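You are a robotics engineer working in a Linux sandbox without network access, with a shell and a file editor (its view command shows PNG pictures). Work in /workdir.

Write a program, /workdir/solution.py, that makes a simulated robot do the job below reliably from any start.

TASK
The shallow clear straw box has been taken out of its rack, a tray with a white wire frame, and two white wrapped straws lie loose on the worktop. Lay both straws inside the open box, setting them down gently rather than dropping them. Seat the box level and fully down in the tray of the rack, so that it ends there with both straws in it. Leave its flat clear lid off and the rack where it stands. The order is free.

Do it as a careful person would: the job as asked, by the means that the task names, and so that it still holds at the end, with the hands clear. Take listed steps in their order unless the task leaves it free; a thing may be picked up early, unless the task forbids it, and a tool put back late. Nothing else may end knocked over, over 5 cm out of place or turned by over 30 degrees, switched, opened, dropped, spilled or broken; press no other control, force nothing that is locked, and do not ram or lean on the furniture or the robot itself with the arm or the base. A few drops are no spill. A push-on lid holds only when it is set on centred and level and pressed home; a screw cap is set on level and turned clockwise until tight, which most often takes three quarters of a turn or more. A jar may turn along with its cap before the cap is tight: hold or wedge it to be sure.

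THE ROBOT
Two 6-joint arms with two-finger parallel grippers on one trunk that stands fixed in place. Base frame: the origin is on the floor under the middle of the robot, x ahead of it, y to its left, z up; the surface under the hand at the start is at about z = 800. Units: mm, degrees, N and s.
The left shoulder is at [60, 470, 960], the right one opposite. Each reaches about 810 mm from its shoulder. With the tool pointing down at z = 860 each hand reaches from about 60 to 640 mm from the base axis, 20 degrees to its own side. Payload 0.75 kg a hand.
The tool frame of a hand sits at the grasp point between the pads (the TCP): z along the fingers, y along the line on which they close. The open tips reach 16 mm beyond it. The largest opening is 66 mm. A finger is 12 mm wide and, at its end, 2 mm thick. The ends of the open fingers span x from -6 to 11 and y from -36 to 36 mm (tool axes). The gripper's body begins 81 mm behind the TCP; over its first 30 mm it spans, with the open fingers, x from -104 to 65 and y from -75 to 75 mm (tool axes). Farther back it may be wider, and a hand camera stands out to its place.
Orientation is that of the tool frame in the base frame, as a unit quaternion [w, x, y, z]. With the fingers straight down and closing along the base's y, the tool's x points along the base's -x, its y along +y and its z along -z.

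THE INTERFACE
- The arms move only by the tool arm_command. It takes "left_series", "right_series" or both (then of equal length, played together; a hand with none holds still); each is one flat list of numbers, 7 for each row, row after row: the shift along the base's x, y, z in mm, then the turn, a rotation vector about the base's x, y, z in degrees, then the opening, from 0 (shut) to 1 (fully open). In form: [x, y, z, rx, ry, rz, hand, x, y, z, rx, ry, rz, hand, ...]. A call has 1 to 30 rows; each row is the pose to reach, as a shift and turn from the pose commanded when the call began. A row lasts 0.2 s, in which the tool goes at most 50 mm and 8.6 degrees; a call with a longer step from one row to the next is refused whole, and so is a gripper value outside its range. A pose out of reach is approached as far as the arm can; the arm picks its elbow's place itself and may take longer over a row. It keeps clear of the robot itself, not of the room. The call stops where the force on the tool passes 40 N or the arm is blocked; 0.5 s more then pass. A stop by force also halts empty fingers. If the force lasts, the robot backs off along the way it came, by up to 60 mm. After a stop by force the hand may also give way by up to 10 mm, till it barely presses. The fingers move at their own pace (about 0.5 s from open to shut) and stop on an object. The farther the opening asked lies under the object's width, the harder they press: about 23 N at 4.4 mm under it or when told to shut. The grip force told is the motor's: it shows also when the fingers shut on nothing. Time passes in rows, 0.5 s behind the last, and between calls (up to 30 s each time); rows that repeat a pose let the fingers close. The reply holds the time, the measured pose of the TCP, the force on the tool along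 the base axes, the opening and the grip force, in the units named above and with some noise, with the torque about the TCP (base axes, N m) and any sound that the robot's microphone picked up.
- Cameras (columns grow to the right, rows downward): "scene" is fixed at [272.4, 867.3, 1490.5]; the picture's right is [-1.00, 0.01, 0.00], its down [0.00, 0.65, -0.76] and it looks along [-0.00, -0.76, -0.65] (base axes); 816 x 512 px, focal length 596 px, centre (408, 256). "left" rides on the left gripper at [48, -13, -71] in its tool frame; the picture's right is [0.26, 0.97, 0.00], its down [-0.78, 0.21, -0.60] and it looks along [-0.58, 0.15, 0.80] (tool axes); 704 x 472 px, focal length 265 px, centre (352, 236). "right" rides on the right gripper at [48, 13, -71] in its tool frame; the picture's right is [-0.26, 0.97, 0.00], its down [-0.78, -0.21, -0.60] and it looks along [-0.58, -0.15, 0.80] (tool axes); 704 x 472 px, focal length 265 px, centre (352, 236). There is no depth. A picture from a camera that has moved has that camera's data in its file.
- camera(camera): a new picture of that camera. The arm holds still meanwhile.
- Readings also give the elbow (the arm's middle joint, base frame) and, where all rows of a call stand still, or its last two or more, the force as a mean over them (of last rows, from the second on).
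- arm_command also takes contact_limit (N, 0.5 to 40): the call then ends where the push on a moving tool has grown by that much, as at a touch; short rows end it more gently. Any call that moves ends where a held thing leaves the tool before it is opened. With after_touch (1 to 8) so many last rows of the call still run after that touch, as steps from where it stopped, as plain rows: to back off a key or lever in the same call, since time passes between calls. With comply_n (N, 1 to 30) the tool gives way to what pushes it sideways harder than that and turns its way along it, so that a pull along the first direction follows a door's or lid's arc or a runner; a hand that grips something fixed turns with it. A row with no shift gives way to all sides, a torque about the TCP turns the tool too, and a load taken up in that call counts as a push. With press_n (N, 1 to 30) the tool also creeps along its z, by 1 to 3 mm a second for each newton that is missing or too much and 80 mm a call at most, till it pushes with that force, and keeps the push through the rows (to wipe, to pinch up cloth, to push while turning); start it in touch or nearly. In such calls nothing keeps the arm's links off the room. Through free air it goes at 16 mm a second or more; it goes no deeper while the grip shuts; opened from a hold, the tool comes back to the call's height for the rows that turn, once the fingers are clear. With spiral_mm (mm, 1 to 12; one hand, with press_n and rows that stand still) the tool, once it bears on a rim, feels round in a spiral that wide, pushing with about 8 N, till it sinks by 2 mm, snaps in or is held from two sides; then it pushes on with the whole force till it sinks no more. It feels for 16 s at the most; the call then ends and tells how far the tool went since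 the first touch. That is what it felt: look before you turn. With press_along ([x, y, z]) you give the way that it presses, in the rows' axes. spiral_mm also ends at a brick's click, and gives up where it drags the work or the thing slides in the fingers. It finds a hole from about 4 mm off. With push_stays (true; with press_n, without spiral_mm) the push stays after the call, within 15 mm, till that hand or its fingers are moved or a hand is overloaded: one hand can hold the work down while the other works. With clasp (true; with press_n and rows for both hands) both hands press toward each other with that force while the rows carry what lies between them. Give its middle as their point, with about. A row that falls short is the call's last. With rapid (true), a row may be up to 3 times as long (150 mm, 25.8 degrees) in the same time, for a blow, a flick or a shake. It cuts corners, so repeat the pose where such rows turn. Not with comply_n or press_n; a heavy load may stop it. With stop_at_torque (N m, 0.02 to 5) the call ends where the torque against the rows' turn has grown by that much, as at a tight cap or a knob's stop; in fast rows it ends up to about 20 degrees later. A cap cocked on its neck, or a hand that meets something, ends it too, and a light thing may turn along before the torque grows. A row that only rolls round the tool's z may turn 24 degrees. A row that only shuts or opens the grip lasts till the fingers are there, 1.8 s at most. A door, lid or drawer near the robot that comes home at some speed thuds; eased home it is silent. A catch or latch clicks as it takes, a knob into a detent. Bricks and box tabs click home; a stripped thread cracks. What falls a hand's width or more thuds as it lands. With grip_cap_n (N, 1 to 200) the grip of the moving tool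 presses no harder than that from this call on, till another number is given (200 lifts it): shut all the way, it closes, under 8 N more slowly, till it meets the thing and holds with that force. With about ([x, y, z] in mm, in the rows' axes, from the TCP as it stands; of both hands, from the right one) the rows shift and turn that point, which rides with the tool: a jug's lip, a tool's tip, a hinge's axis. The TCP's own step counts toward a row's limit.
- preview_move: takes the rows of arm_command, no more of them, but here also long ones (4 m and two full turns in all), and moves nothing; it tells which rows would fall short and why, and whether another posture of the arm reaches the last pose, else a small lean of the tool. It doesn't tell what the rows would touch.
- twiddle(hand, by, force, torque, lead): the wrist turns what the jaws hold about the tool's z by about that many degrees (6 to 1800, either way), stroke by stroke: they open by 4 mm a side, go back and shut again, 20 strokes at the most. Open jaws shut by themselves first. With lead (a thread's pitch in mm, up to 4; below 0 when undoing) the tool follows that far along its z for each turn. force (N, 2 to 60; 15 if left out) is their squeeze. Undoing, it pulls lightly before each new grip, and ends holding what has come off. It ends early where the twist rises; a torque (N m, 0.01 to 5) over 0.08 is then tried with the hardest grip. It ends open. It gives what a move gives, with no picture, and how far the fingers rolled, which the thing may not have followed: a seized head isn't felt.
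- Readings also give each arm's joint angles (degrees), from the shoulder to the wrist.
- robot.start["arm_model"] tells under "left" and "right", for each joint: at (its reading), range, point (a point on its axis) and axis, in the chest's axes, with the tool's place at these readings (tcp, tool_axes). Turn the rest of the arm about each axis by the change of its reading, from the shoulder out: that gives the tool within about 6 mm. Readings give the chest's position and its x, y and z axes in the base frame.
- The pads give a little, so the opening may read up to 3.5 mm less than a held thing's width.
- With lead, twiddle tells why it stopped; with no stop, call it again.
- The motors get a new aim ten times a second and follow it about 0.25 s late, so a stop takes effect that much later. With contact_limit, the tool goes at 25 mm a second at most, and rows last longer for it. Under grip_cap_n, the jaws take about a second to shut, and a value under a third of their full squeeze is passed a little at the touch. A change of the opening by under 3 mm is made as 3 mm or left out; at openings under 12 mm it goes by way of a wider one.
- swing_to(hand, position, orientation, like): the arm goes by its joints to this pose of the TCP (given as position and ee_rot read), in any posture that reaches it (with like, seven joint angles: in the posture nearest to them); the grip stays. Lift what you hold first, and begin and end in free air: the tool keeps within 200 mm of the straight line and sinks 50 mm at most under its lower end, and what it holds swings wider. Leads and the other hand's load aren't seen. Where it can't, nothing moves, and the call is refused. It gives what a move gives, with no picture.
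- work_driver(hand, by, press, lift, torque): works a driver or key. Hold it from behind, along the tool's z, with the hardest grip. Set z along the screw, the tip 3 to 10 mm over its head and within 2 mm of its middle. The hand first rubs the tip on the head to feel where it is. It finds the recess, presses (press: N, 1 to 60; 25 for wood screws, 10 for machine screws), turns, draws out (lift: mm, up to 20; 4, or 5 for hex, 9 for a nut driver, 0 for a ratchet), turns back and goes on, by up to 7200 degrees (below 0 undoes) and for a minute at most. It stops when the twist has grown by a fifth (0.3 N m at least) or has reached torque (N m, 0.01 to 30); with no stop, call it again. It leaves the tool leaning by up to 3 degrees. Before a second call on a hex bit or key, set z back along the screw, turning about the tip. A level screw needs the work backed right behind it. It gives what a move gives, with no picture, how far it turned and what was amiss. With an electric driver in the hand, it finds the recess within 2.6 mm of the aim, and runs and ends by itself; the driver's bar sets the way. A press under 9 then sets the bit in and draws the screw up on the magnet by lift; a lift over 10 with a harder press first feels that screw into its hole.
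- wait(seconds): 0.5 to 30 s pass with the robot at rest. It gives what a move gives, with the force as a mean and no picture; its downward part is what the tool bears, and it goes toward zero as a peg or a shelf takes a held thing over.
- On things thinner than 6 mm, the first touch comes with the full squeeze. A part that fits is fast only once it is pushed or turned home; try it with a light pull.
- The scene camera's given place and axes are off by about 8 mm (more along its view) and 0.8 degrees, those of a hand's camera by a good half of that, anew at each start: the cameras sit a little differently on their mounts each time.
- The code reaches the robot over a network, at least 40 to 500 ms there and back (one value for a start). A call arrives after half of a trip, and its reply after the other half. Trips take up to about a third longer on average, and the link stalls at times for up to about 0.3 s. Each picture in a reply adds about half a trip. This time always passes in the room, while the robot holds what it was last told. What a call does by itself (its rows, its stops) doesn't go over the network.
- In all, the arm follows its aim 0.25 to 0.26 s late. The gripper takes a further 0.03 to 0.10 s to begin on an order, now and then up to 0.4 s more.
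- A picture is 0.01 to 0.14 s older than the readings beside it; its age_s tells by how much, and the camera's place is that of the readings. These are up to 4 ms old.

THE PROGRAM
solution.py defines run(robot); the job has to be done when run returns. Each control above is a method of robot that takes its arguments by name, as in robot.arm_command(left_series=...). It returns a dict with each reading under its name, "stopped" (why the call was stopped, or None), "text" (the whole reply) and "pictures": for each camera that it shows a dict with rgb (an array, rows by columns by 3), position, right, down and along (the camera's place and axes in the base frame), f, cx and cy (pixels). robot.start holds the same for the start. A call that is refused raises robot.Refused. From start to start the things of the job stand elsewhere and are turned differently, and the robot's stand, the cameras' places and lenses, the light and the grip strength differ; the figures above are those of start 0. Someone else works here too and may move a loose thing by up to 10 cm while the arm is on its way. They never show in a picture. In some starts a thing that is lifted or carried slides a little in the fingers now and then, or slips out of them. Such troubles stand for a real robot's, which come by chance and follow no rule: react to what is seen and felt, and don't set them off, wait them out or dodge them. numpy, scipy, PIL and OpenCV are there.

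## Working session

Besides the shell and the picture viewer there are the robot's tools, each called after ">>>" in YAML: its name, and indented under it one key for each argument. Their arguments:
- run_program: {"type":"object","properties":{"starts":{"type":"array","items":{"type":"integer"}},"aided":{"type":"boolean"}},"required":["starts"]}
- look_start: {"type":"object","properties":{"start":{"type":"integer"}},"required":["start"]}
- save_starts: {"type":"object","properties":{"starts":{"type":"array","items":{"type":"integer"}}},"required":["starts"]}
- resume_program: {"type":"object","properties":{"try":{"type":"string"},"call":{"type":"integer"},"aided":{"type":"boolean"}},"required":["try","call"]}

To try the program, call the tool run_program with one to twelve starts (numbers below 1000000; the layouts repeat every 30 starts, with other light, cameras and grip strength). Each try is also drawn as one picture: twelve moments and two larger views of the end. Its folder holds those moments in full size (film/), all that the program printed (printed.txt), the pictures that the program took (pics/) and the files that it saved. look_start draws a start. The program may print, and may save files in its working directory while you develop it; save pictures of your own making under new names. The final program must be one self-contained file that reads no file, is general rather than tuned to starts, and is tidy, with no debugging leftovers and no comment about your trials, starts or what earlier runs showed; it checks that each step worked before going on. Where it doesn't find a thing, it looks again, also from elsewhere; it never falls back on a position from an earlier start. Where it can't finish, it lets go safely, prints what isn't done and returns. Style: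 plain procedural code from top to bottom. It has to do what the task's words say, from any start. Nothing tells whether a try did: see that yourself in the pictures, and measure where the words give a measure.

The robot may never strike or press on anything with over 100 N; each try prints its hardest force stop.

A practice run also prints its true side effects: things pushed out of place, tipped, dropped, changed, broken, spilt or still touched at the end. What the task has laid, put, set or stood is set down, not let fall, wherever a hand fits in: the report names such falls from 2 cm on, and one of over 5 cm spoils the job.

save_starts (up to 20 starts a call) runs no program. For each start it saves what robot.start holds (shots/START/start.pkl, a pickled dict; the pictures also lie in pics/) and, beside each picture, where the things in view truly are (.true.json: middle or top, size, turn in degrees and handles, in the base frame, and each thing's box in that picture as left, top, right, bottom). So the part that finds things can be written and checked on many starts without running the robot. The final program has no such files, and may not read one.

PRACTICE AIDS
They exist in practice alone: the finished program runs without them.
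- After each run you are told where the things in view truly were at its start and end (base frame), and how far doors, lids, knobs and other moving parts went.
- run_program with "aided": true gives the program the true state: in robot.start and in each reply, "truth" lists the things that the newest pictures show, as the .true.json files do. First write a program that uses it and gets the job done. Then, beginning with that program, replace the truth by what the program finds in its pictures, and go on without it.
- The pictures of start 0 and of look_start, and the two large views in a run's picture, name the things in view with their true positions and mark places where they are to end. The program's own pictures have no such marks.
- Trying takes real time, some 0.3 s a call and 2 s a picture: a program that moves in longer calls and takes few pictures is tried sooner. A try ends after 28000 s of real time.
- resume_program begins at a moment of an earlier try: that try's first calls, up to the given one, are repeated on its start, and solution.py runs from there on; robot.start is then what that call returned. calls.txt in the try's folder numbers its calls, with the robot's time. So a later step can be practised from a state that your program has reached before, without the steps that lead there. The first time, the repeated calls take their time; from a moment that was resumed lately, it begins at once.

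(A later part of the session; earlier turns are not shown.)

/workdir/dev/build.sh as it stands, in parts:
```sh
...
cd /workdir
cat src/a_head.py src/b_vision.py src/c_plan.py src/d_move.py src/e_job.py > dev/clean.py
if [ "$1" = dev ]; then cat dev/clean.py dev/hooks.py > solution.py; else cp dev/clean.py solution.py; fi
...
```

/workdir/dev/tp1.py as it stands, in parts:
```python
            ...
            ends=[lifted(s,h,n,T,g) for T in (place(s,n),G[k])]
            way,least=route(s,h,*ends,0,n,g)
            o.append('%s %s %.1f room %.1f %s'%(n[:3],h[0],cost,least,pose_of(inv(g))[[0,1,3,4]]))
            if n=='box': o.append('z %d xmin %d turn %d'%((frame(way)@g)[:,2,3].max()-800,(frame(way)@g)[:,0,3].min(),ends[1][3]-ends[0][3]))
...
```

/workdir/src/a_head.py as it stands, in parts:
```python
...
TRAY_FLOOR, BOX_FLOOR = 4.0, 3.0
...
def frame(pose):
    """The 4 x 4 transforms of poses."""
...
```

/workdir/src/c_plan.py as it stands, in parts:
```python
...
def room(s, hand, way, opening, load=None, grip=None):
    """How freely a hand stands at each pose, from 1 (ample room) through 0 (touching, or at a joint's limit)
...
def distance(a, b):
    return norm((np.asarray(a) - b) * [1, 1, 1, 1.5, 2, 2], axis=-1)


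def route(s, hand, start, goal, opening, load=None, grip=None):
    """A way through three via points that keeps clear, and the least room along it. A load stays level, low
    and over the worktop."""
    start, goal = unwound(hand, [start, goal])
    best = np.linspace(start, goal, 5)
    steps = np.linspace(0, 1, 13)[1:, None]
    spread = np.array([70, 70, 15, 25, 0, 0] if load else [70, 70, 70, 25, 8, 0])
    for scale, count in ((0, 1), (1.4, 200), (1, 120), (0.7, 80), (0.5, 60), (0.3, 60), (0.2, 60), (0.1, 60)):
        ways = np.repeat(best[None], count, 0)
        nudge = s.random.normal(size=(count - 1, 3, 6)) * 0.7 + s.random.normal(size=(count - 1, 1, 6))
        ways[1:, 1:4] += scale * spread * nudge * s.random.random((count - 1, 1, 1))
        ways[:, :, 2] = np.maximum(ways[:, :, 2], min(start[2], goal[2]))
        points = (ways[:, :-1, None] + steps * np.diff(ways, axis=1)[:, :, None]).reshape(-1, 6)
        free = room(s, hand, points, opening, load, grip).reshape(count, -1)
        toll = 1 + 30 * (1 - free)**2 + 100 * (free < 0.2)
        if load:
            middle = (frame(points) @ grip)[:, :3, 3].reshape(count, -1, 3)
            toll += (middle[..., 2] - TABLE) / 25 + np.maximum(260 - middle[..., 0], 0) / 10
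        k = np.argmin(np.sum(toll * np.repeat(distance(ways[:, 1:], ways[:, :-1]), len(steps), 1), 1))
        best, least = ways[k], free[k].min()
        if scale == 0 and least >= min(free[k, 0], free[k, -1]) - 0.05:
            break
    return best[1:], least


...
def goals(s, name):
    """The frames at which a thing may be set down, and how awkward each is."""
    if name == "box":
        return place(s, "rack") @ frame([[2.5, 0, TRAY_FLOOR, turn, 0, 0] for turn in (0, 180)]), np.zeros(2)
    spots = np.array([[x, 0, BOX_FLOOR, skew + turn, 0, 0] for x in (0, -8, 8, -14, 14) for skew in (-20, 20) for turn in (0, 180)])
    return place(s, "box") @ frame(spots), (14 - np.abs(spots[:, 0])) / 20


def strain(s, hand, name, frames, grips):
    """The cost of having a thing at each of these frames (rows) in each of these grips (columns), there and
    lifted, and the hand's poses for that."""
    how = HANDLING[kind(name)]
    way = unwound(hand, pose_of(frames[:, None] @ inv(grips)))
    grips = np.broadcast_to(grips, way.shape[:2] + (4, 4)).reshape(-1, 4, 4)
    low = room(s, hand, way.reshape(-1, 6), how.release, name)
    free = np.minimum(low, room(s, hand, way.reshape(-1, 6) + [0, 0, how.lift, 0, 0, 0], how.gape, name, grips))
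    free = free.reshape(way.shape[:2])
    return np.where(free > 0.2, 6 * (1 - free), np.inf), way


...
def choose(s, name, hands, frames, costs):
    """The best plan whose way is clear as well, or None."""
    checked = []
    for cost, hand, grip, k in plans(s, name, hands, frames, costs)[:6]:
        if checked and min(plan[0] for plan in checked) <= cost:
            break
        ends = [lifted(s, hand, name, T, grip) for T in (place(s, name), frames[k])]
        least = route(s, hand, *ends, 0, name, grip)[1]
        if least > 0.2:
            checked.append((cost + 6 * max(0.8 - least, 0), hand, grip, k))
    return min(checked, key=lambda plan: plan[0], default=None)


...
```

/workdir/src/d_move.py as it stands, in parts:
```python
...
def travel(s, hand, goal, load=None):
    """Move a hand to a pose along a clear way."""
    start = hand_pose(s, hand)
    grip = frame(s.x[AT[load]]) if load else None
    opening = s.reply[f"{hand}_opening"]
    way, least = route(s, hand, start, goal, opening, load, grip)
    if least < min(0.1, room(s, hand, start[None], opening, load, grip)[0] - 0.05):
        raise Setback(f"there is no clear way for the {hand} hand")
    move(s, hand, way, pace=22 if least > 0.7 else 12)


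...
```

```bash
cd /workdir; python - <<'E'
c=open('src/c_plan.py').read()
c=c.replace('''    grips = np.broadcast_to(grips, way.shape[:2] + (4, 4)).reshape(-1, 4, 4)
    low = room(s, hand, way.reshape(-1, 6), how.release, name)
    free = np.minimum(low, room(s, hand, way.reshape(-1, 6) + [0, 0, how.lift, 0, 0, 0], how.gape, name, grips))
    free = free.reshape(way.shape[:2])
''','''    free = np.min([room(s, hand, way.reshape(-1, 6) + [0, 0, rise, 0, 0, 0], how.release, name)
                   for rise in (0, how.lift)], 0).reshape(way.shape[:2])
''')
c=c.replace('''        k = np.argmin(np.sum(toll * np.repeat(distance(ways[:, 1:], ways[:, :-1]), len(steps), 1), 1))
        best, least = ways[k], free[k].min()
''','''        costs = np.sum(toll * np.repeat(distance(ways[:, 1:], ways[:, :-1]), len(steps), 1), 1) / len(steps)
        k = costs.argmin()
        best, least = ways[k], free[k].min()
''')
c=c.replace("return best[1:], least\n","return best[1:], least, costs[k]\n")
c=c.replace("that keeps clear, and the least room along it. A load stays level, low\n    and over the worktop.","that keeps clear, the least room along it and its cost.\n    A load stays level, low and over the worktop.")
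c=c.replace('''        if scale == 0 and least >= min(free[k, 0], free[k, -1]) - 0.05:''','''        if scale == 0 and (least > 0.95 or distance(start, goal) < 40):''')
c=c.replace('''        if checked and min(plan[0] for plan in checked) <= cost:
            break
''','''        if checked and min(plan[0] for plan in checked) < cost + 1:
            break
''')
c=c.replace('''        least = route(s, hand, *ends, 0, name, grip)[1]
        if least > 0.2:
            checked.append((cost + 6 * max(0.8 - least, 0), hand, grip, k))''','''        _, least, toll = route(s, hand, *ends, 0, name, grip)
        if least > 0.15:
            checked.append((cost + toll / 1000, hand, grip, k))''')
c=c.replace("frame([[2.5, 0, TRAY_FLOOR","frame([[3, 0, TRAY_FLOOR")
open('src/c_plan.py','w').write(c)
d=open('src/d_move.py').read()
d=d.replace("way, least = route(","way, least, _ = route(")
open('src/d_move.py','w').write(d)
t=open('dev/tp1.py').read()
t=t.replace("way,least=route","way,least,toll=route").replace("room %.1f %s'%(n[:3],h[0],cost,least,","room %.1f toll %d %s'%(n[:3],h[0],cost,least,toll,").replace("p[0]>4","p[0]>6")
open('dev/tp1.py','w').write(t)
E
export OMP_NUM_THREADS=1 OPENBLAS_NUM_THREADS=1; python dev/tp1.py $(seq 0 14) > dev/o1.txt 2>&1 & python dev/tp1.py $(seq 15 29) > dev/o2.txt 2>&1; wait; cat dev/o1.txt dev/o2.txt | cut -d'|' -f3- | nl -v0; wc -l src/*
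```

```text
     0	 box l 9.7 room -0.9 toll 23329 [-59. -56. -90.  30.] | z 43 xmin 329 turn -283 | stage left 5.9 [304. 102. -76.] 2.9s
     1	 box r 8.6 room 0.3 toll 1589 [59. 56. 90. 30.] | z 59 xmin 258 turn -7 | stage left 5.5 [419.  22.  75.] 6.4s
     2	 box r 6.1 room 0.3 toll 870 [ 59.  -3. -90.  -0.] | z 31 xmin 285 turn -82 | stage left 4.7 [328.  45. -83.] 2.8s
     3	 box l 7.6 room 0.3 toll 1307 [-59. -56. -90.  30.] | z 65 xmin 259 turn -14 | stage left 5.6 [304. 102. -76.] 2.1s
     4	 box r 10.2 room 0.3 toll 3253 [59. 56. 90. 30.] | z 50 xmin 175 turn 1 | stage left 4.5 [392.  28.  86.] 5.3s
     5	 box r 5.6 room 0.3 toll 596 [-59.  -3. -90.  -0.] | z 30 xmin 299 turn 84 1.8s
     6	 box r 6.3 room 0.3 toll 917 [-59.   3.  90.  -0.] | z 32 xmin 434 turn -170 | stage left 4.3 [373.  50.  82.] 2.2s
     7	 box l 6.4 room 0.3 toll 421 [-59. -47.  90.  -0.] | z 30 xmin 360 turn 0 | stage left 5.6 [304. 102. -76.] 2.2s
     8	 box r 7.7 room 0.3 toll 479 [-29. -88. 180.  15.] | z 30 xmin 433 turn -107 | stage left 6.6 [338. 135.  22.] 2.1s
     9	 box l 7.8 room 0.3 toll 2032 [59. 56. 90. 30.] | z 67 xmin 221 turn -18 | stage left 6.5 [304. 102. -76.] 2.9s
    10	 box r 7.9 room 0.3 toll 1355 [59. 56. 90. 30.] | z 48 xmin 261 turn -4 | stage left 4.8 [296.  60.  37.] 3.1s
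    11	 box r 7.8 room 0.3 toll 1296 [59. 56. 90. 30.] | z 50 xmin 249 turn -13 | stage left 4.6 [301.  25.  81.] 2.2s
    12	 box r 6.3 room 0.3 toll 1064 [59.  3. 90. -0.] | z 45 xmin 306 turn 180 | stage left 4.9 [304. 102. -76.] 2.1s
    13	 box r 9.5 room -0.7 toll 11053 [  4. -88.  -0.  15.] | z 30 xmin 295 turn 6 | stage left 5.6 [298.  47.  -5.] 2.2s
    14	 box r 6.2 room 0.3 toll 891 [-59.   3.  90.  -0.] | z 32 xmin 309 turn 16 | stage left 4.3 [301.  25.  81.] 2.3s
    15	 box r 5.5 room 0.3 toll 519 [-59.   3.  90.  -0.] | z 30 xmin 314 turn 12 2.0s
    16	 box r 6.0 room 0.3 toll 699 [-59.   3.  90.  -0.] | z 30 xmin 320 turn -161 1.9s
    17	 box r 7.6 room 0.3 toll 1091 [-59.  53.  90.  -0.] | z 32 xmin 310 turn -186 | stage left 6.5 [304. 102. -76.] 2.1s
    18	 box r 7.2 room 0.3 toll 972 [-59.  47. -90.  -0.] | z 34 xmin 312 turn -73 | stage left 6.4 [304. 102. -76.] 2.2s
    19	 box r 5.8 room 0.3 toll 685 [-59.   3.  90.  -0.] | z 30 xmin 285 turn -113 2.0s
    20	 box r 5.8 room 0.3 toll 645 [59.  3. 90. -0.] | z 30 xmin 302 turn 103 1.8s
    21	 box r 6.1 room 0.3 toll 827 [-59.   3.  90.  -0.] | z 30 xmin 420 turn -174 | stage left 4.4 [301.  25.  81.] 2.3s
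    22	 box l 10.9 room 0.3 toll 4059 [59. 56. 90. 30.] | z 69 xmin 158 turn 11 | stage left 4.9 [327.  68.  43.] 3.8s
    23	 box r 8.7 room 0.3 toll 1056 [  4. -88.  -0.  15.] | z 32 xmin 375 turn 171 | stage left 5.0 [328.  45. -83.] 2.9s
    24	 box r 5.7 room 0.3 toll 835 [59.  3. 90. -0.] | z 38 xmin 285 turn -78 2.0s
    25	 box l 6.6 room 0.3 toll 519 [-59. -28. -90.  -0.] | z 30 xmin 337 turn -5 | stage left 5.9 [373.  50.  82.] 2.2s
    26	 box r 6.0 room 0.3 toll 813 [-59.   3.  90.  -0.] | z 35 xmin 274 turn -119 | stage left 5.4 [373.  50.  82.] 2.3s
    27	 box r 6.2 room 0.3 toll 885 [-59.  -3. -90.  -0.] | z 30 xmin 305 turn 185 | stage left 4.3 [301.  25.  81.] 2.3s
    28	 box l 8.3 room 0.3 toll 947 [ 59.  25.  90. -30.] | z 30 xmin 323 turn 83 | stage left 6.5 [338.  90. -84.] 4.7s
    29	 box l 7.2 room 0.3 toll 473 [ 59. -25. -90. -30.] | z 31 xmin 419 turn 11 | stage left 6.4 [304. 102. -76.] 2.2s
  238 src/a_head.py
  313 src/b_vision.py
  208 src/c_plan.py
   93 src/d_move.py
  215 src/e_job.py
 1067 total
```

```bash
cd /workdir && ls && ls src dev runs && cat dev/build.sh && cat src/a_head.py
```

```text
__pycache__
dev
pics
runs
shots
solution.py
src
start0
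dev:
D.pkl
build.sh
cal1.pkl
cal1.py
cal2.py
cal3.py
clean.py
e1.pkl
e2.pkl
err1.py
err2.py
err3.py
ex1.py
ex2.py
ex3.py
explore_lib.py
fing0.py
fing1.py
fing2.py
gr1.py
hand0.py
hooks.py
kin.py
o.txt
o1.txt
o2.txt
sheet.py
sheet0.png
sheet1.png
sheet2.png
sheet3.png
st1.py
st2.py
tp1.py
tp2.py
tv1.py
tv2.py
v.png
vis0.py
vis1.py

runs:
002_start1
004_start7
005_start7
006_start12
006_start28
006_start3
006_start6
007_start12
007_start3
007_start7

src:
a_head.py
b_vision.py
c_plan.py
d_move.py
e_job.py
#!/bin/bash
cd /workdir
cat src/a_head.py src/b_vision.py src/c_plan.py src/d_move.py src/e_job.py > dev/clean.py
if [ "$1" = dev ]; then cat dev/clean.py dev/hooks.py > solution.py; else cp dev/clean.py solution.py; fi
python -m py_compile solution.py && wc -l solution.py
"""Lay two straws in the clear box and seat the box in the tray of its rack.

One Kalman filter holds the errors of the cameras and the arms together with the poses of the things.
Edge models of the things, fitted to the pictures, keep it up to date, and each move is planned from it.
Units are mm, degrees and N. A pose is (x, y, z, yaw, pitch, roll). A hand's frame is the tool frame
turned over, so that its z points up when the fingers point down; a thing's frame lies under its middle.
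"""
from types import SimpleNamespace

import cv2
import numpy as np
from numpy.linalg import inv, norm
from scipy import ndimage
from scipy.spatial.transform import Rotation

HANDS = ("left", "right")
STRAWS = ("first straw", "second straw")
THINGS = ("rack", "box") + STRAWS

TABLE = 800.0
WORKTOP = np.array([[225.0, -400.0], [570.0, 500.0]])   # the free strip between the front edge and the sink
TRAY_FLOOR, BOX_FLOOR = 4.0, 3.0
OPEN = 66.0
TIP = 15.7                                              # reach of the fingertips beyond the TCP

SHOULDER = {"left": np.array([60.0, 470.0, 960.0]), "right": np.array([60.0, -470.0, 960.0])}
UPPER_ARM, FOREARM, HAND = 305.9, 300.0, 199.7

# The rack's wires: two posts, the top bar and five pegs, which point to the open side (x).
WIRES = ([((-69, y, 4), (-69, y, 200)) for y in (-15, 85)] + [((-69, -65, 201), (-69, 137, 201))]
         + [((-69, y, 201), (0, y, 202)) for y in (-65, -15, 36, 85, 137)])

# Half width, half length and height of the outline by which a thing is sought.
OUTLINE = {"rack": (77.5, 100.5, 18.0), "box": (58.6, 87.7, 39.1), "straw": (5.6, 78.8, 4.2)}

# Where each part of the filter's state lies. An arm has six joint offsets and a shift of its base;
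# its wobble is what these don't explain at the present posture.
PARTS = [("scene", 6)] + [(name, 6) for name in THINGS]
PARTS += [(f"{hand} {part}", size) for hand in HANDS
          for part, size in (("joints", 6), ("base", 3), ("wobble", 6), ("mount", 6))]
ENDS = np.cumsum([size for _, size in PARTS])
AT = {name: slice(end - size, end) for (name, size), end in zip(PARTS, ENDS)}
WOBBLE = np.array([1.0, 1.0, 1.0, 0.15, 0.2, 0.2])


class Setback(Exception):
    """A step did not work out."""


# ---------------------------------------------------------------- geometry

def frame(pose):
    """The 4 x 4 transforms of poses."""
    pose = np.asarray(pose, float)
    angles = np.radians(np.moveaxis(pose[..., 3:], -1, 0))
    (ca, cb, cc), (sa, sb, sc) = np.cos(angles), np.sin(angles)
    T = np.zeros(pose.shape[:-1] + (4, 4))
    T[..., 0, 0], T[..., 0, 1], T[..., 0, 2] = ca * cb, ca * sb * sc - sa * cc, ca * sb * cc + sa * sc
    T[..., 1, 0], T[..., 1, 1], T[..., 1, 2] = sa * cb, sa * sb * sc + ca * cc, sa * sb * cc - ca * sc
    T[..., 2, 0], T[..., 2, 1], T[..., 2, 2] = -sb, cb * sc, cb * cc
    T[..., :3, 3], T[..., 3, 3] = pose[..., :3], 1
    return T


def pose_of(T):
    """The poses of transforms."""
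    angles = [np.arctan2(T[..., 1, 0], T[..., 0, 0]), -np.arcsin(np.clip(T[..., 2, 0], -1, 1)),
              np.arctan2(T[..., 2, 1], T[..., 2, 2])]
    return np.concatenate([T[..., :3, 3], np.degrees(np.stack(angles, -1))], -1)


def poses(*columns):
    """Poses from six columns, each a number or an array."""
    return np.stack(np.broadcast_arrays(*columns), -1).astype(float)


def carry(T, points):
    """Points (n x 3) carried by transforms."""
    return points @ np.swapaxes(T[..., :3, :3], -1, -2) + T[..., None, :3, 3]


def wrap(angle, period=360):
    return (angle + period / 2) % period - period / 2


def corners(low, high):
    return np.array([[x, y, z] for x in (low[0], high[0]) for y in (low[1], high[1]) for z in (low[2], high[2])], float)


def kind(name):
    return name.split()[-1]


FLIP = frame([0, 0, 0, 0, 180, 0])


def links(hand, q):
    """The frames of upper arm, forearm and hand at the joint angles q."""
    q = np.moveaxis(q, -1, 0)
    upper = frame(poses(*SHOULDER[hand], q[0], q[1], 0))
    fore = upper @ frame(poses(0, 0, UPPER_ARM, 0, q[2], 0))
    return upper, fore, fore @ frame(poses(0, 0, FOREARM, q[3], q[4], 0)) @ frame(poses(0, 0, HAND, q[5], 180, 0))


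def joints(hand, T):
    """The joint angles, elbow up, that bring a hand to T. The arm is straight where T is out of reach."""
    x, y, z = np.moveaxis(T[..., :3, 3] + HAND * T[..., :3, 2] - SHOULDER[hand], -1, 0)
    span = np.sqrt(x * x + y * y + z * z)
    rise = np.arccos(np.clip((UPPER_ARM**2 + span**2 - FOREARM**2) / (2 * UPPER_ARM * span), -1, 1))
    bend = np.arccos(np.clip((span**2 - UPPER_ARM**2 - FOREARM**2) / (2 * UPPER_ARM * FOREARM), -1, 1))
    waist, lift, elbow = np.degrees([np.arctan2(y, x), np.arctan2(np.hypot(x, y), z) - rise, bend])
    M = np.swapaxes(frame(poses(0, 0, 0, waist, lift + elbow, 0)), -1, -2) @ T @ FLIP
    wrist = np.degrees([np.arctan2(M[..., 1, 2], M[..., 0, 2]), np.arccos(np.clip(M[..., 2, 2], -1, 1)),
                        np.arctan2(M[..., 2, 1], -M[..., 2, 0])])
    return poses(waist, lift, elbow, *wrist)


def arm_shapes(opening):
    """An arm as rounded boxes: the link (upper arm, forearm, hand), two corners and a radius. The fingertips come last."""
    half = opening / 2
    return [(0, (0, 0, 0), (0, 0, UPPER_ARM), 35), (1, (0, 0, 0), (0, 0, FOREARM), 30),
            (2, (0, 0, 130), (0, 0, 195), 37), (2, (-23, -66, 90), (23, 66, 98), 10),
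            (2, (20, -15, 100), (100, 15, 135), 10), (2, (-56, -18, 70), (-30, 18, 85), 10),
            (2, (-16, half + 8, 32), (18, half + 24, 80), 6), (2, (-16, -half - 24, 32), (18, -half - 8, 80), 6),
            (2, (-12, half, -TIP), (8, half + 7, 25), 0), (2, (-12, -half - 7, -TIP), (8, -half, 25), 0)]


# ---------------------------------------------------------------- the belief

def read_frame(reply, hand):
    """A hand's frame as the motors read it."""
    w, x, y, z = reply[f"{hand}_ee_rot"]
    T = np.eye(4)
    T[:3, :3], T[:3, 3] = Rotation.from_quat([x, y, z, w]).as_matrix(), reply[f"{hand}_position"]
    return T @ FLIP


def given_frame(picture):
    """A camera's frame as its picture gives it."""
    T = np.eye(4)
    T[:3, :3] = Rotation.from_matrix(np.stack([picture[k] for k in ("right", "down", "along")], 1)).as_matrix()
    T[:3, 3] = picture["position"]
    return T


def hand_frame(x, hand, q):
    """Where a hand truly is under the state x, when its joints read q."""
    T = links(hand, q + x[..., AT[f"{hand} joints"]])[2] @ frame(x[..., AT[f"{hand} wobble"]])
    T[..., :3, 3] += x[..., AT[f"{hand} base"]]
    return T


def joints_for(s, hand, pose):
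    """What the joints have to read for a hand to be truly at these poses."""
    T = frame(pose) @ inv(frame(s.x[AT[f"{hand} wobble"]]))
    T[..., :3, 3] -= s.x[AT[f"{hand} base"]]
    return joints(hand, T) - s.x[AT[f"{hand} joints"]]


def place(s, name, x=None):
    """The frame of a hand or a thing. The state of a held thing is its pose in the hand."""
    x = s.x if x is None else x
    if name in HANDS:
        return hand_frame(x, name, s.q[name])
    T = frame(x[..., AT[name]])
    return place(s, s.held[name], x) @ T if name in s.held else T


def camera_frame(s, camera, x):
    if camera == "scene":
        return s.mount[camera] @ frame(x[..., AT["scene"]])
    return place(s, camera, x) @ s.mount[camera] @ frame(x[..., AT[f"{camera} mount"]])


def slopes(function, x):
    """The Jacobian of a function of the state."""
    return (function(x + 1e-3 * np.eye(len(x))) - function(x)).T / 1e-3


def observe(s, misfit, sigma):
    """Take in the knowledge that a function of the state is zero, within sigma."""
    H = slopes(misfit, s.x)
    gain = s.P @ H.T @ inv(H @ s.P @ H.T + np.diag(np.square(sigma)))
    s.x, s.P = s.x - gain @ misfit(s.x), s.P - gain @ H @ s.P


def reset(x, P, part, value, sigma):
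    """A copy of a state and its covariance with one part begun anew."""
    x, P = x.copy(), P.copy()
    x[AT[part]] = value
    P[AT[part]], P[:, AT[part]] = 0, 0
    P[AT[part], AT[part]] = np.diag(np.square(sigma))
    return x, P


def doubt(s, part, sigma):
    s.P[AT[part], AT[part]] += np.diag(np.square(sigma))


def hold(s, name, holder):
    """From now on the thing rides with this hand or with the box; with None it lies by itself."""
    def relative(x):
        return (inv(place(s, holder, x)) if holder else np.eye(4)) @ place(s, name, x)

    pose = pose_of(relative(s.x))
    change = np.eye(len(s.x))
    change[AT[name]] = slopes(lambda x: wrap(pose_of(relative(x)) - pose), s.x)
    s.x[AT[name]], s.P = pose, change @ s.P @ change.T + 1e-6 * np.eye(len(s.x))
    s.held.pop(name, None)
    if holder:
        s.held[name] = holder


def within(s, name, outer):
    """A thing's pose in the frame of another."""
    return pose_of(inv(place(s, outer)) @ place(s, name))


def first_belief(robot):
    """All that is known before any picture is looked at."""
    start = robot.start
    s = SimpleNamespace(robot=robot, reply=start, x=np.zeros(ENDS[-1]), P=np.eye(ENDS[-1]), held={}, known=set(),
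                        handled=set(), q={}, command={}, sag={}, opening={}, random=np.random.default_rng(0),
                        mount={"scene": given_frame(start["pictures"]["scene"])})
    doubt(s, "scene", [7, 7, 10, 0, 0, 0])
    s.P[3:6, 3:6] *= 0.5**2
    for hand in HANDS:
        T = read_frame(start, hand)
        s.q[hand] = s.command[hand] = joints(hand, T)
        s.sag[hand], s.opening[hand] = np.zeros(6), OPEN
        s.mount[hand] = inv(T) @ given_frame(start["pictures"][hand])
        for part, sigma in (("joints", [1.5, 0.7, 0.7, 4, 2, 4]), ("base", [6, 6, 3]), ("wobble", WOBBLE),
                            ("mount", [4, 4, 4, 0.3, 0.3, 0.3])):
            s.x, s.P = reset(s.x, s.P, f"{hand} {part}", 0, sigma)
        observe(s, lambda x: place(s, hand, x)[..., :3, 3] - T[:3, 3], [4, 4, 2])
    return s
```

```bash
cd /workdir && cat src/b_vision.py
```

```text
# ---------------------------------------------------------------- edge models

def line(a, b, pieces, ridge=False, bulge=0.0, other=0.5, slop=0.4, chance=0.8, foot=(0, 0, 0)):
    """A straight edge as rows of: start, end, the step down to the foot that forms the outline on the
    camera's side, whether it is a thin bright ridge or a step, how far the outline bulges beyond the line,
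    the weight of the unusual contrast, the slop in mm and the chance that a piece shows."""
    p = np.linspace(a, b, pieces + 1)
    return [np.r_[p[i], p[i + 1], foot, ridge, bulge, other, slop, chance] for i in range(pieces)]


def ring(hx, hy, radius, z, pieces, foot=(0, 0), **look):
    """A level rectangle with round corners; pieces counts long sides, short sides and corners."""
    rows = []
    for k in range(4):
        R = frame([0, 0, 0, 90 * k, 0, 0])[:3, :3]
        u, v = (hy, hx) if k % 2 else (hx, hy)
        rows += line(R @ [u, radius - v, z], R @ [u, v - radius, z], pieces[k % 2], foot=R @ [foot[0], 0, foot[1]], **look)
        rows += line(R @ [u - 0.09 * radius, v - 0.515 * radius, z], R @ [u - 0.515 * radius, v - 0.09 * radius, z],
                     pieces[2], foot=R @ [0.7 * foot[0], 0.7 * foot[0], foot[1]], **look)
    return rows


def rod(a, b, pieces, radius):
    look = dict(bulge=radius, other=0.7, slop=0.3, chance=0.65)
    return line(a, b, pieces, **look) + line(b, a, pieces, **look)


def edge_models():
    box = ring(58.6, 87.7, 11.2, 39.1, (6, 4, 1), ridge=True, other=0.4, slop=0.35, chance=0.7)
    box += ring(60, 89, 12.2, 39.5, (4, 3, 0), foot=(-0.4, -35.7), other=0.6, slop=1.0, chance=0.5)
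    rack = ring(77, 100, 23.2, 18.7, (6, 4, 1), foot=(-5.4, -15.7), bulge=1.2, other=0.6)
    rack += rod((-69, -15, 30), (-69, -15, 190), 3, 3) + rod((-69, 85, 30), (-69, 85, 190), 3, 3)
    rack += rod((-69, -48, 200.6), (-69, 118, 200.6), 4, 3.7)
    for y, radius in ((-64.3, 3.7), (-15, 3.2), (36, 3.2), (85, 3.2), (137, 3.7)):
        rack += rod((-50, y, 200), (-13, y, 202.7), 1, radius)
    straw, fingers = [], []
    for side in (1, -1):
        look = dict(bulge=2.1, other=0.4, chance=0.9)
        straw += line((3.5 * side, -73.7 * side, 4.2), (3.5 * side, 73.7 * side, 4.2), 4, slop=0.6, **look)
        straw += line((4 * side, 76.7 * side, 4.2), (-4 * side, 76.7 * side, 4.2), 1, **look)
        for a, b, pieces in (((-14.5, 47.46, 14), (-8.27, 35.97, -15), 5), ((-6.5, 33, -15.65), (0.9, 33, -15.65), 2),
                             ((1.9, 33.2, -15), (19.17, 37.75, 35), 6)):
            ends = np.array([a, b]) * [1, side, 1]
            fingers += line(*ends[::side], pieces, other=0.15, slop=0.08)
    return {"box": np.array(box), "rack": np.array(rack), "straw": np.array(straw),
            "left": np.array(fingers), "right": np.array(fingers)}


EDGES = edge_models()
CONVINCING = {"rack": 90, "box": 60, "straw": 22}       # log odds that a fit needs when nothing else speaks for it
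RIDGE, BULGE, OTHER, SLOP, CHANCE = range(9, 14)


def outline(T, edges, use_foot=None):
    """The ends of a model's edges in a camera's frame, and which of them lie at the foot."""
    top = edges[:, :6].reshape(-1, 2, 3)
    top, foot = carry(T, top), carry(T, top + edges[:, None, 6:9])
    if use_foot is None:
        use_foot = np.sum(np.cross(top[:, 0], top[:, 1]) * foot[:, 0], 1) > 1e-3
    ends = np.where(use_foot[:, None, None], foot, top)
    outward = np.cross(ends[:, 0], ends[:, 1])
    return ends + (outward * (edges[:, BULGE] / norm(outward, axis=1))[:, None])[:, None], use_foot


# ---------------------------------------------------------------- fitting a model to a picture

def pixels(view, points):
    return view.centre + view.f * points[..., :2] / np.maximum(points[..., 2:], 3)


def make_view(s, camera, picture):
    """A grey picture in which the robot is blanked out; taken marks the edges that are accounted for."""
    grey = picture["rgb"].astype(np.float32) @ np.float32([0.33, 0.42, 0.25])
    view = SimpleNamespace(camera=camera, f=picture["f"], centre=np.array([picture["cx"], picture["cy"]]) - 0.5,
                           whole=grey, taken=np.zeros_like(grey))
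    view.grain = 5 * np.percentile(np.abs(np.diff(cv2.GaussianBlur(grey, (0, 0), 0.9), axis=0)), 35)
    to_camera = inv(camera_frame(s, camera, s.x))
    hidden = np.zeros(grey.shape, np.uint8)
    for hand in HANDS:
        opening = s.reply[f"{hand}_opening"]
        frames = links(hand, joints(hand, place(s, hand)))
        if hand == camera:
            finger = ([(-8.3, 3, -TIP), (2, 0, -TIP), (-8.3, 0, -TIP), (26, 6, 55), (-20, 24, 40), (26, 60, 55)],
                      [(-24, 6, 35), (-25, 40, 35), (20, 6, 55), (-20, 6, 58), (-25, 52, 58), (-15, 8, 18), (-15, 20, 18)])
            bodies = [(2, (np.array(part) + [0, opening / 2, 0]) * [1, side, 1]) for part in finger for side in (1, -1)]
        else:
            bodies = [(link, corners(np.subtract(low, radius), np.add(high, radius)))
                      for link, low, high, radius in arm_shapes(opening)]
        for link, points in bodies:
            points = carry(to_camera @ frames[link], points)
            if points[:, 2].max() > 3:
                cv2.fillConvexPoly(hidden, cv2.convexHull(pixels(view, points).astype(np.int32)), 1)
    view.grey = np.where(cv2.dilate(hidden, np.ones((5, 5), np.uint8)), np.float32("nan"), grey)
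    return view


def edge_peaks(view, grey, ends, normal, edges, scale, reach):
    """For each piece of edge: the offsets of likely edges across it, how much each stands out among its
    neighbours, and whether the piece itself is in plain view."""
    step, most, window = 0.5, 10, max(reach, 20)
    offsets = np.arange(-window - 10, window + 10.1, step)
    along = np.linspace(ends[:, 0], ends[:, 1], 25, axis=1)[:, 1::2]
    grid = (along[:, :, None] + normal[:, None, None] * offsets[:, None]).astype(np.float32).reshape(-1, len(offsets), 2)
    profiles, taken = (cv2.remap(image, grid, None, cv2.INTER_LINEAR, borderValue=np.nan).reshape(len(ends), 12, -1).mean(1)
                       for image in (grey, view.taken))
    rises = ndimage.gaussian_filter1d(profiles, 0.9 / step, order=1, axis=1, truncate=3) * 2.3 / step
    noise = view.grain / np.sqrt(np.clip(norm(ends[:, 1] - ends[:, 0], axis=1) / 3, 1, 12)) + 0.25
    found, gain, seen = np.zeros((len(ends), most)), np.zeros((len(ends), most)), np.zeros(len(ends), bool)
    for i, (rise, edge) in enumerate(zip(rises, edges)):
        if edge[RIDGE]:
            half = np.clip(scale[i], 1.1, 6)
            up, down = np.interp(offsets - half, offsets, rise), -np.interp(offsets + half, offsets, rise)
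            strength = np.maximum(up + down, -edge[OTHER] * (up + down)) / 2 - 0.15 * np.abs(up - down)
        else:
            strength = np.maximum(rise, -edge[OTHER] * rise)
        plain = np.isfinite(strength) & (np.abs(offsets) <= window) & (taken[i] < 0.7)
        seen[i] = plain[np.abs(offsets) <= 1].all()
        r = np.where(plain, strength / noise[i], np.inf)
        k = 1 + np.flatnonzero((r[1:-1] > r[:-2]) & (r[1:-1] >= r[2:]) & plain[1:-1] & (r[1:-1] > 1))
        rivals = np.sum(np.minimum(r[k] / r[k, None], 1)**3, 1) - 1
        rarity = 1 / (0.2 / r[k]**2 + 0.004 + rivals / max(plain.sum() * step, 20))
        best = np.argsort(-rarity * (np.abs(offsets[k]) <= reach))[:most]
        k = k[best]
        found[i, :len(k)] = offsets[k] + step / 2 * (r[k - 1] - r[k + 1]) / (r[k - 1] - 2 * r[k] + r[k + 1])
        gain[i, :len(k)] = rarity[best] * edge[CHANCE] / (1 - edge[CHANCE])
    return found, gain, seen


def pair_up(J, found, gain, mean, cov, sigma, beam):
    """Beam search for the likeliest choice of one peak, or none, for each piece of edge."""
    mean, cov, score, picks = mean[None], cov[None], np.zeros(1), np.full((1, len(J)), -1)
    for i in np.argsort(-np.log1p(gain.max(1)) * np.random.default_rng(beam).uniform(0.3, 1, len(J))):
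        lever = cov @ J[i]
        variance = lever @ J[i] + sigma[i]**2
        miss = found[i] - (mean @ J[i])[:, None]
        like = gain[i] * np.exp(-0.5 * miss**2 / variance[:, None]) / np.sqrt(2 * np.pi * variance)[:, None]
        like = np.c_[like, np.ones(len(like))]
        settled = (variance < 2 * sigma[i]**2 + 0.5)[:, None]
        like = np.where(settled, (like == like.max(1, keepdims=True)) * like.sum(1, keepdims=True), like)
        total = (score[:, None] + np.log(like + 1e-300)).ravel()
        kept = np.argsort(-total)[:beam]
        kept = kept[total[kept] > total[kept[0]] - 25]
        parent, peak = np.divmod(kept, like.shape[1])
        peak[peak == found.shape[1]] = -1
        pull = lever[parent] * ((peak >= 0) / variance[parent])[:, None]
        mean, cov = mean[parent] + pull * miss[parent, peak, None], cov[parent] - pull[:, :, None] * lever[parent, None]
        score, picks = total[kept], picks[parent]
        picks[:, i] = peak
    return mean[0], picks[0]


def fit(s, view, name, x, P, near=False):
    """Fit a thing's edges, or the open fingers', to a view; near says that the guess is right to a few pixels.
    Gives the log odds of the fit, the share of the model in plain view, and the state that follows from it."""
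    def sight(states):
        return inv(camera_frame(s, view.camera, states)) @ place(s, name, states)

    edges, unit = EDGES[kind(name)], np.eye(6)
    grey = 60 * np.log(view.whole + 30) if name in HANDS else view.grey
    root, back = np.linalg.cholesky(P), inv(sight(x))
    basis = root @ np.linalg.svd(slopes(lambda y: pose_of(back @ sight(y)), x) @ root, full_matrices=False)[2].T
    z, info = np.zeros(6), 0 * unit
    for turn in range(4):
        sights = sight(x + np.vstack([z, z + 1e-3 * unit]) @ basis.T)
        ends, use_foot = outline(sights[0], edges)
        uv = pixels(view, ends)
        length = norm(uv[:, 1] - uv[:, 0], axis=1)
        use = (ends[..., 2].min(1) > 15) & (length > 2.5) & np.all(np.abs(uv.mean(1) - view.centre) < view.centre + 10, 1)
        if use.sum() < 4:
            return SimpleNamespace(score=0.0, share=0.0, x=x, P=P)
        uv, middle = uv[use], uv[use].mean(1)
        normal = (uv[:, 1] - uv[:, 0])[:, ::-1] * [1, -1] / length[use, None]
        J = np.stack([np.sum((pixels(view, outline(T, edges, use_foot)[0][use]).mean(1) - middle) * normal, 1) / 1e-3
                      for T in sights[1:]], 1)
        cov = inv(unit + (near * J.T @ J / (1.5 * len(J)) if turn == 0 else info / (400 if turn == 1 else 40)))
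        spread = np.sqrt(np.sum(J @ cov * J, 1))
        scale = np.hypot(view.f, np.sum((middle - view.centre) * normal, 1)) / ends[use, :, 2].mean(1)
        found, gain, seen = edge_peaks(view, grey, uv, normal, edges[use], scale, int(np.clip(3 * spread.max(), 6, 60)))
        sigma = np.sqrt(0.25**2 + (edges[use, SLOP] * scale * (1 + use_foot[use]))**2 + (0.09 * spread)**2)
        step, picks = pair_up(J, found, gain, -cov @ z, cov, sigma, 600 if turn == 0 else 100)
        offset = found[np.arange(len(J)), picks]
        for _ in range(4):
            weight = (picks >= 0) / (sigma**2 + (offset - J @ step)**2 / 4)
            info = J.T @ (J * weight[:, None])
            step = np.linalg.solve(unit + info, J.T @ (weight * offset) - z)
        z = z + step
    like = np.sum(gain * np.exp(-0.5 * ((found - (J @ step)[:, None]) / sigma[:, None])**2), 1) / (2.5 * sigma)
    score = np.sum(seen * np.log((1 - edges[use, CHANCE]) * (1 + like))) - z @ z / 2 - np.linalg.slogdet(unit + info)[1] / 2
    return SimpleNamespace(score=score, share=seen.sum() / len(edges), x=x + basis @ z,
                           P=P - basis @ (unit - inv(unit + info / 2)) @ basis.T)


# ---------------------------------------------------------------- seeking a thing

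def sweep(s, view, name, area):
    """The most promising poses of a thing that lies on the worktop, within an area."""
    hx, hy, height = OUTLINE[kind(name)]
    cell = 1.87
    nx, ny = round(hx / cell), round(hy / cell)
    middle = area.mean(0)
    to_camera = inv(camera_frame(s, view.camera, s.x))
    lens = np.array([[view.f, 0, view.centre[0]], [0, view.f, view.centre[1]], [0, 0, 1]])
    blur = np.clip(0.4 * cell * view.f / norm(to_camera @ [*middle, TABLE, 1]), 0.5, 2)
    images = cv2.merge([cv2.GaussianBlur(view.grey, (0, 0), blur), cv2.dilate(view.taken, np.ones((3, 3)))])
    found = []
    for yaw in np.arange(0, 180, 2.5):
        T = frame([*middle, TABLE + height, yaw, 0, 0])
        size = ((np.abs(T[:2, :2].T) @ (area[1] - middle) + [hx, hy]) / cell).astype(int) + 6
        cells = np.array([[cell, 0, -cell * size[0]], [0, cell, -cell * size[1]], [0, 0, 0], [0, 0, 1]])
        flat, taken = cv2.split(cv2.warpPerspective(images, lens @ (to_camera @ T @ cells)[:3], tuple(2 * size + 1),
                                                    flags=cv2.INTER_LINEAR | cv2.WARP_INVERSE_MAP, borderValue=(np.nan, 0)))
        total = 0
        for axis, half, length in ((1, nx, ny), (0, ny, nx)):
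            along = lambda n: (1, n) if axis else (n, 1)
            rise = np.gradient(flat, axis=axis)
            plain = cv2.blur((np.isfinite(rise) & (taken < 0.5)).astype(np.float32), along(5)) > 0.3
            rise = np.abs(cv2.blur(np.nan_to_num(rise), along(min(9, 2 * length - 1))))
            rise /= rise + 2 * cv2.blur(rise, (15, 15)) + 0.2 * view.grain + 0.2
            rise = cv2.dilate(np.where(plain, rise, np.float32(0.2)), np.ones(along(3)))
            side = np.log(cv2.blur(rise, along(2 * int(0.85 * length) + 1)) + 0.05) * np.sqrt(length)
            total = total + np.roll(side, half, axis) + np.roll(side, -half, axis)
        v, u = np.nonzero(total == cv2.dilate(total, np.ones((7, 7))))
        spots = (T @ cells @ [u, v, np.ones(len(u))])[:2].T
        within = np.all((spots > area[0]) & (spots < area[1]), 1)
        found.append(np.c_[total[v, u], spots, np.full(len(u), yaw)][within])
    found, best = np.vstack(found), []
    while len(found) and len(best) < 6:
        _, x, y, yaw = found[found[:, 0].argmax()]
        best.append([x, y, TABLE, yaw, 0, 0])
        found = found[(np.hypot(found[:, 1] - x, found[:, 2] - y) > 15) | (np.abs(wrap(found[:, 3] - yaw, 180)) > 10)]
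    return np.array(best).reshape(-1, 6)


def support(s, name, spot):
    """The height of what a thing lies on at a spot: the worktop, the tray's floor or the box's."""
    height = TABLE
    for under, floor in (("rack", TRAY_FLOOR), ("box", BOX_FLOOR)):
        if under in s.known and THINGS.index(under) < THINGS.index(name):
            if np.all(np.abs(inv(place(s, under)) @ [*spot[:2], TABLE, 1])[:2] < OUTLINE[under][:2]):
                height += floor
    return height


def fit_all(s, views, name, first):
    """Carry a fit on through further views, adding up the scores."""
    for view in views:
        more = fit(s, view, name, first.x, first.P)
        good = more if more.score > 0 else first
        first = SimpleNamespace(score=first.score + more.score, share=max(first.share, more.share), x=good.x, P=good.P)
    return first


def seek(s, views, name):
    """Fits of a thing at its most promising poses: around its last place if that is known, else anywhere.
    A thing that has been handled may also lean on a rim."""
    area = WORKTOP
    if name in s.known:
        area = np.clip(place(s, name)[:2, 3] + [[-130], [130]], *WORKTOP)
    to_holder = inv(place(s, s.held[name])) if name in s.held else np.eye(4)
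    lies = [(0, [30, 30, 0.5, 20, 0.4, 0.4])]
    if name in s.handled:
        lies.append((10, [30, 30, 8, 20, 5, 5]) if name == "box" else (20, [30, 30, 15, 20, 1, 10]))
    fits = []
    for view in views:
        tried = []
        for guess in sweep(s, view, name, area):
            for turn in (0, 180) if name == "rack" else (0,):
                for rise, sigma in lies:
                    pose = frame([*guess[:2], support(s, name, guess) + rise, guess[3] + turn, 0, 0])
                    tried.append(fit(s, view, name, *reset(s.x, s.P, name, pose_of(to_holder @ pose), sigma), near=True))
        others = [other for other in views if other is not view]
        fits += [fit_all(s, others, name, f) for f in sorted(tried, key=lambda f: -f.score)[:3] if f.score > 5]
    return fits


def mark_taken(s, view, name):
    ends = outline(inv(camera_frame(s, view.camera, s.x)) @ place(s, name), EDGES[kind(name)])[0]
    for a, b in pixels(view, ends[ends[..., 2].min(1) > 15]):
        cv2.line(view.taken, np.round(a).astype(int), np.round(b).astype(int), 1, 3)


def look(s, cameras, hunt=()):
    """Take pictures and bring the belief up to date. The things in hunt are sought afresh, as are those
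    that are in view but don't fit. Gives the names of the things that were seen."""
    views = []
    for camera in cameras:
        picture = s.robot.camera(camera=camera)["pictures"][camera]
        if camera in HANDS:
            s.q[camera] = joints(camera, given_frame(picture) @ inv(s.mount[camera]))
            if s.reply[f"{camera}_opening"] > OPEN - 1:
                fingers = fit(s, make_view(s, camera, picture), camera, s.x, s.P)
                if fingers.score > 25:
                    s.x, s.P = fingers.x, fingers.P
        views.append(make_view(s, camera, picture))
    seen = set()
    for name in THINGS:
        fits = []
        if name in s.known:
            doubt(s, name, [0.3, 0.3, 0, 0.15, 0, 0])
            fits.append(fit_all(s, views, name, SimpleNamespace(score=0.0, share=0.0, x=s.x, P=s.P)))
        amiss = fits and fits[0].share > 0.6 and fits[0].score < CONVINCING[kind(name)]
        if (name in hunt or amiss) and s.held.get(name) not in HANDS:
            fits += [f for f in seek(s, views, name) if f.score > CONVINCING[kind(name)]]
        best = max(fits, key=lambda f: f.score, default=None)
        if best and best.score > CONVINCING[kind(name)] / 2:
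            s.x, s.P = best.x, best.P
            s.known.add(name)
            seen.add(name)
            for view in views:
                mark_taken(s, view, name)
    return seen
```

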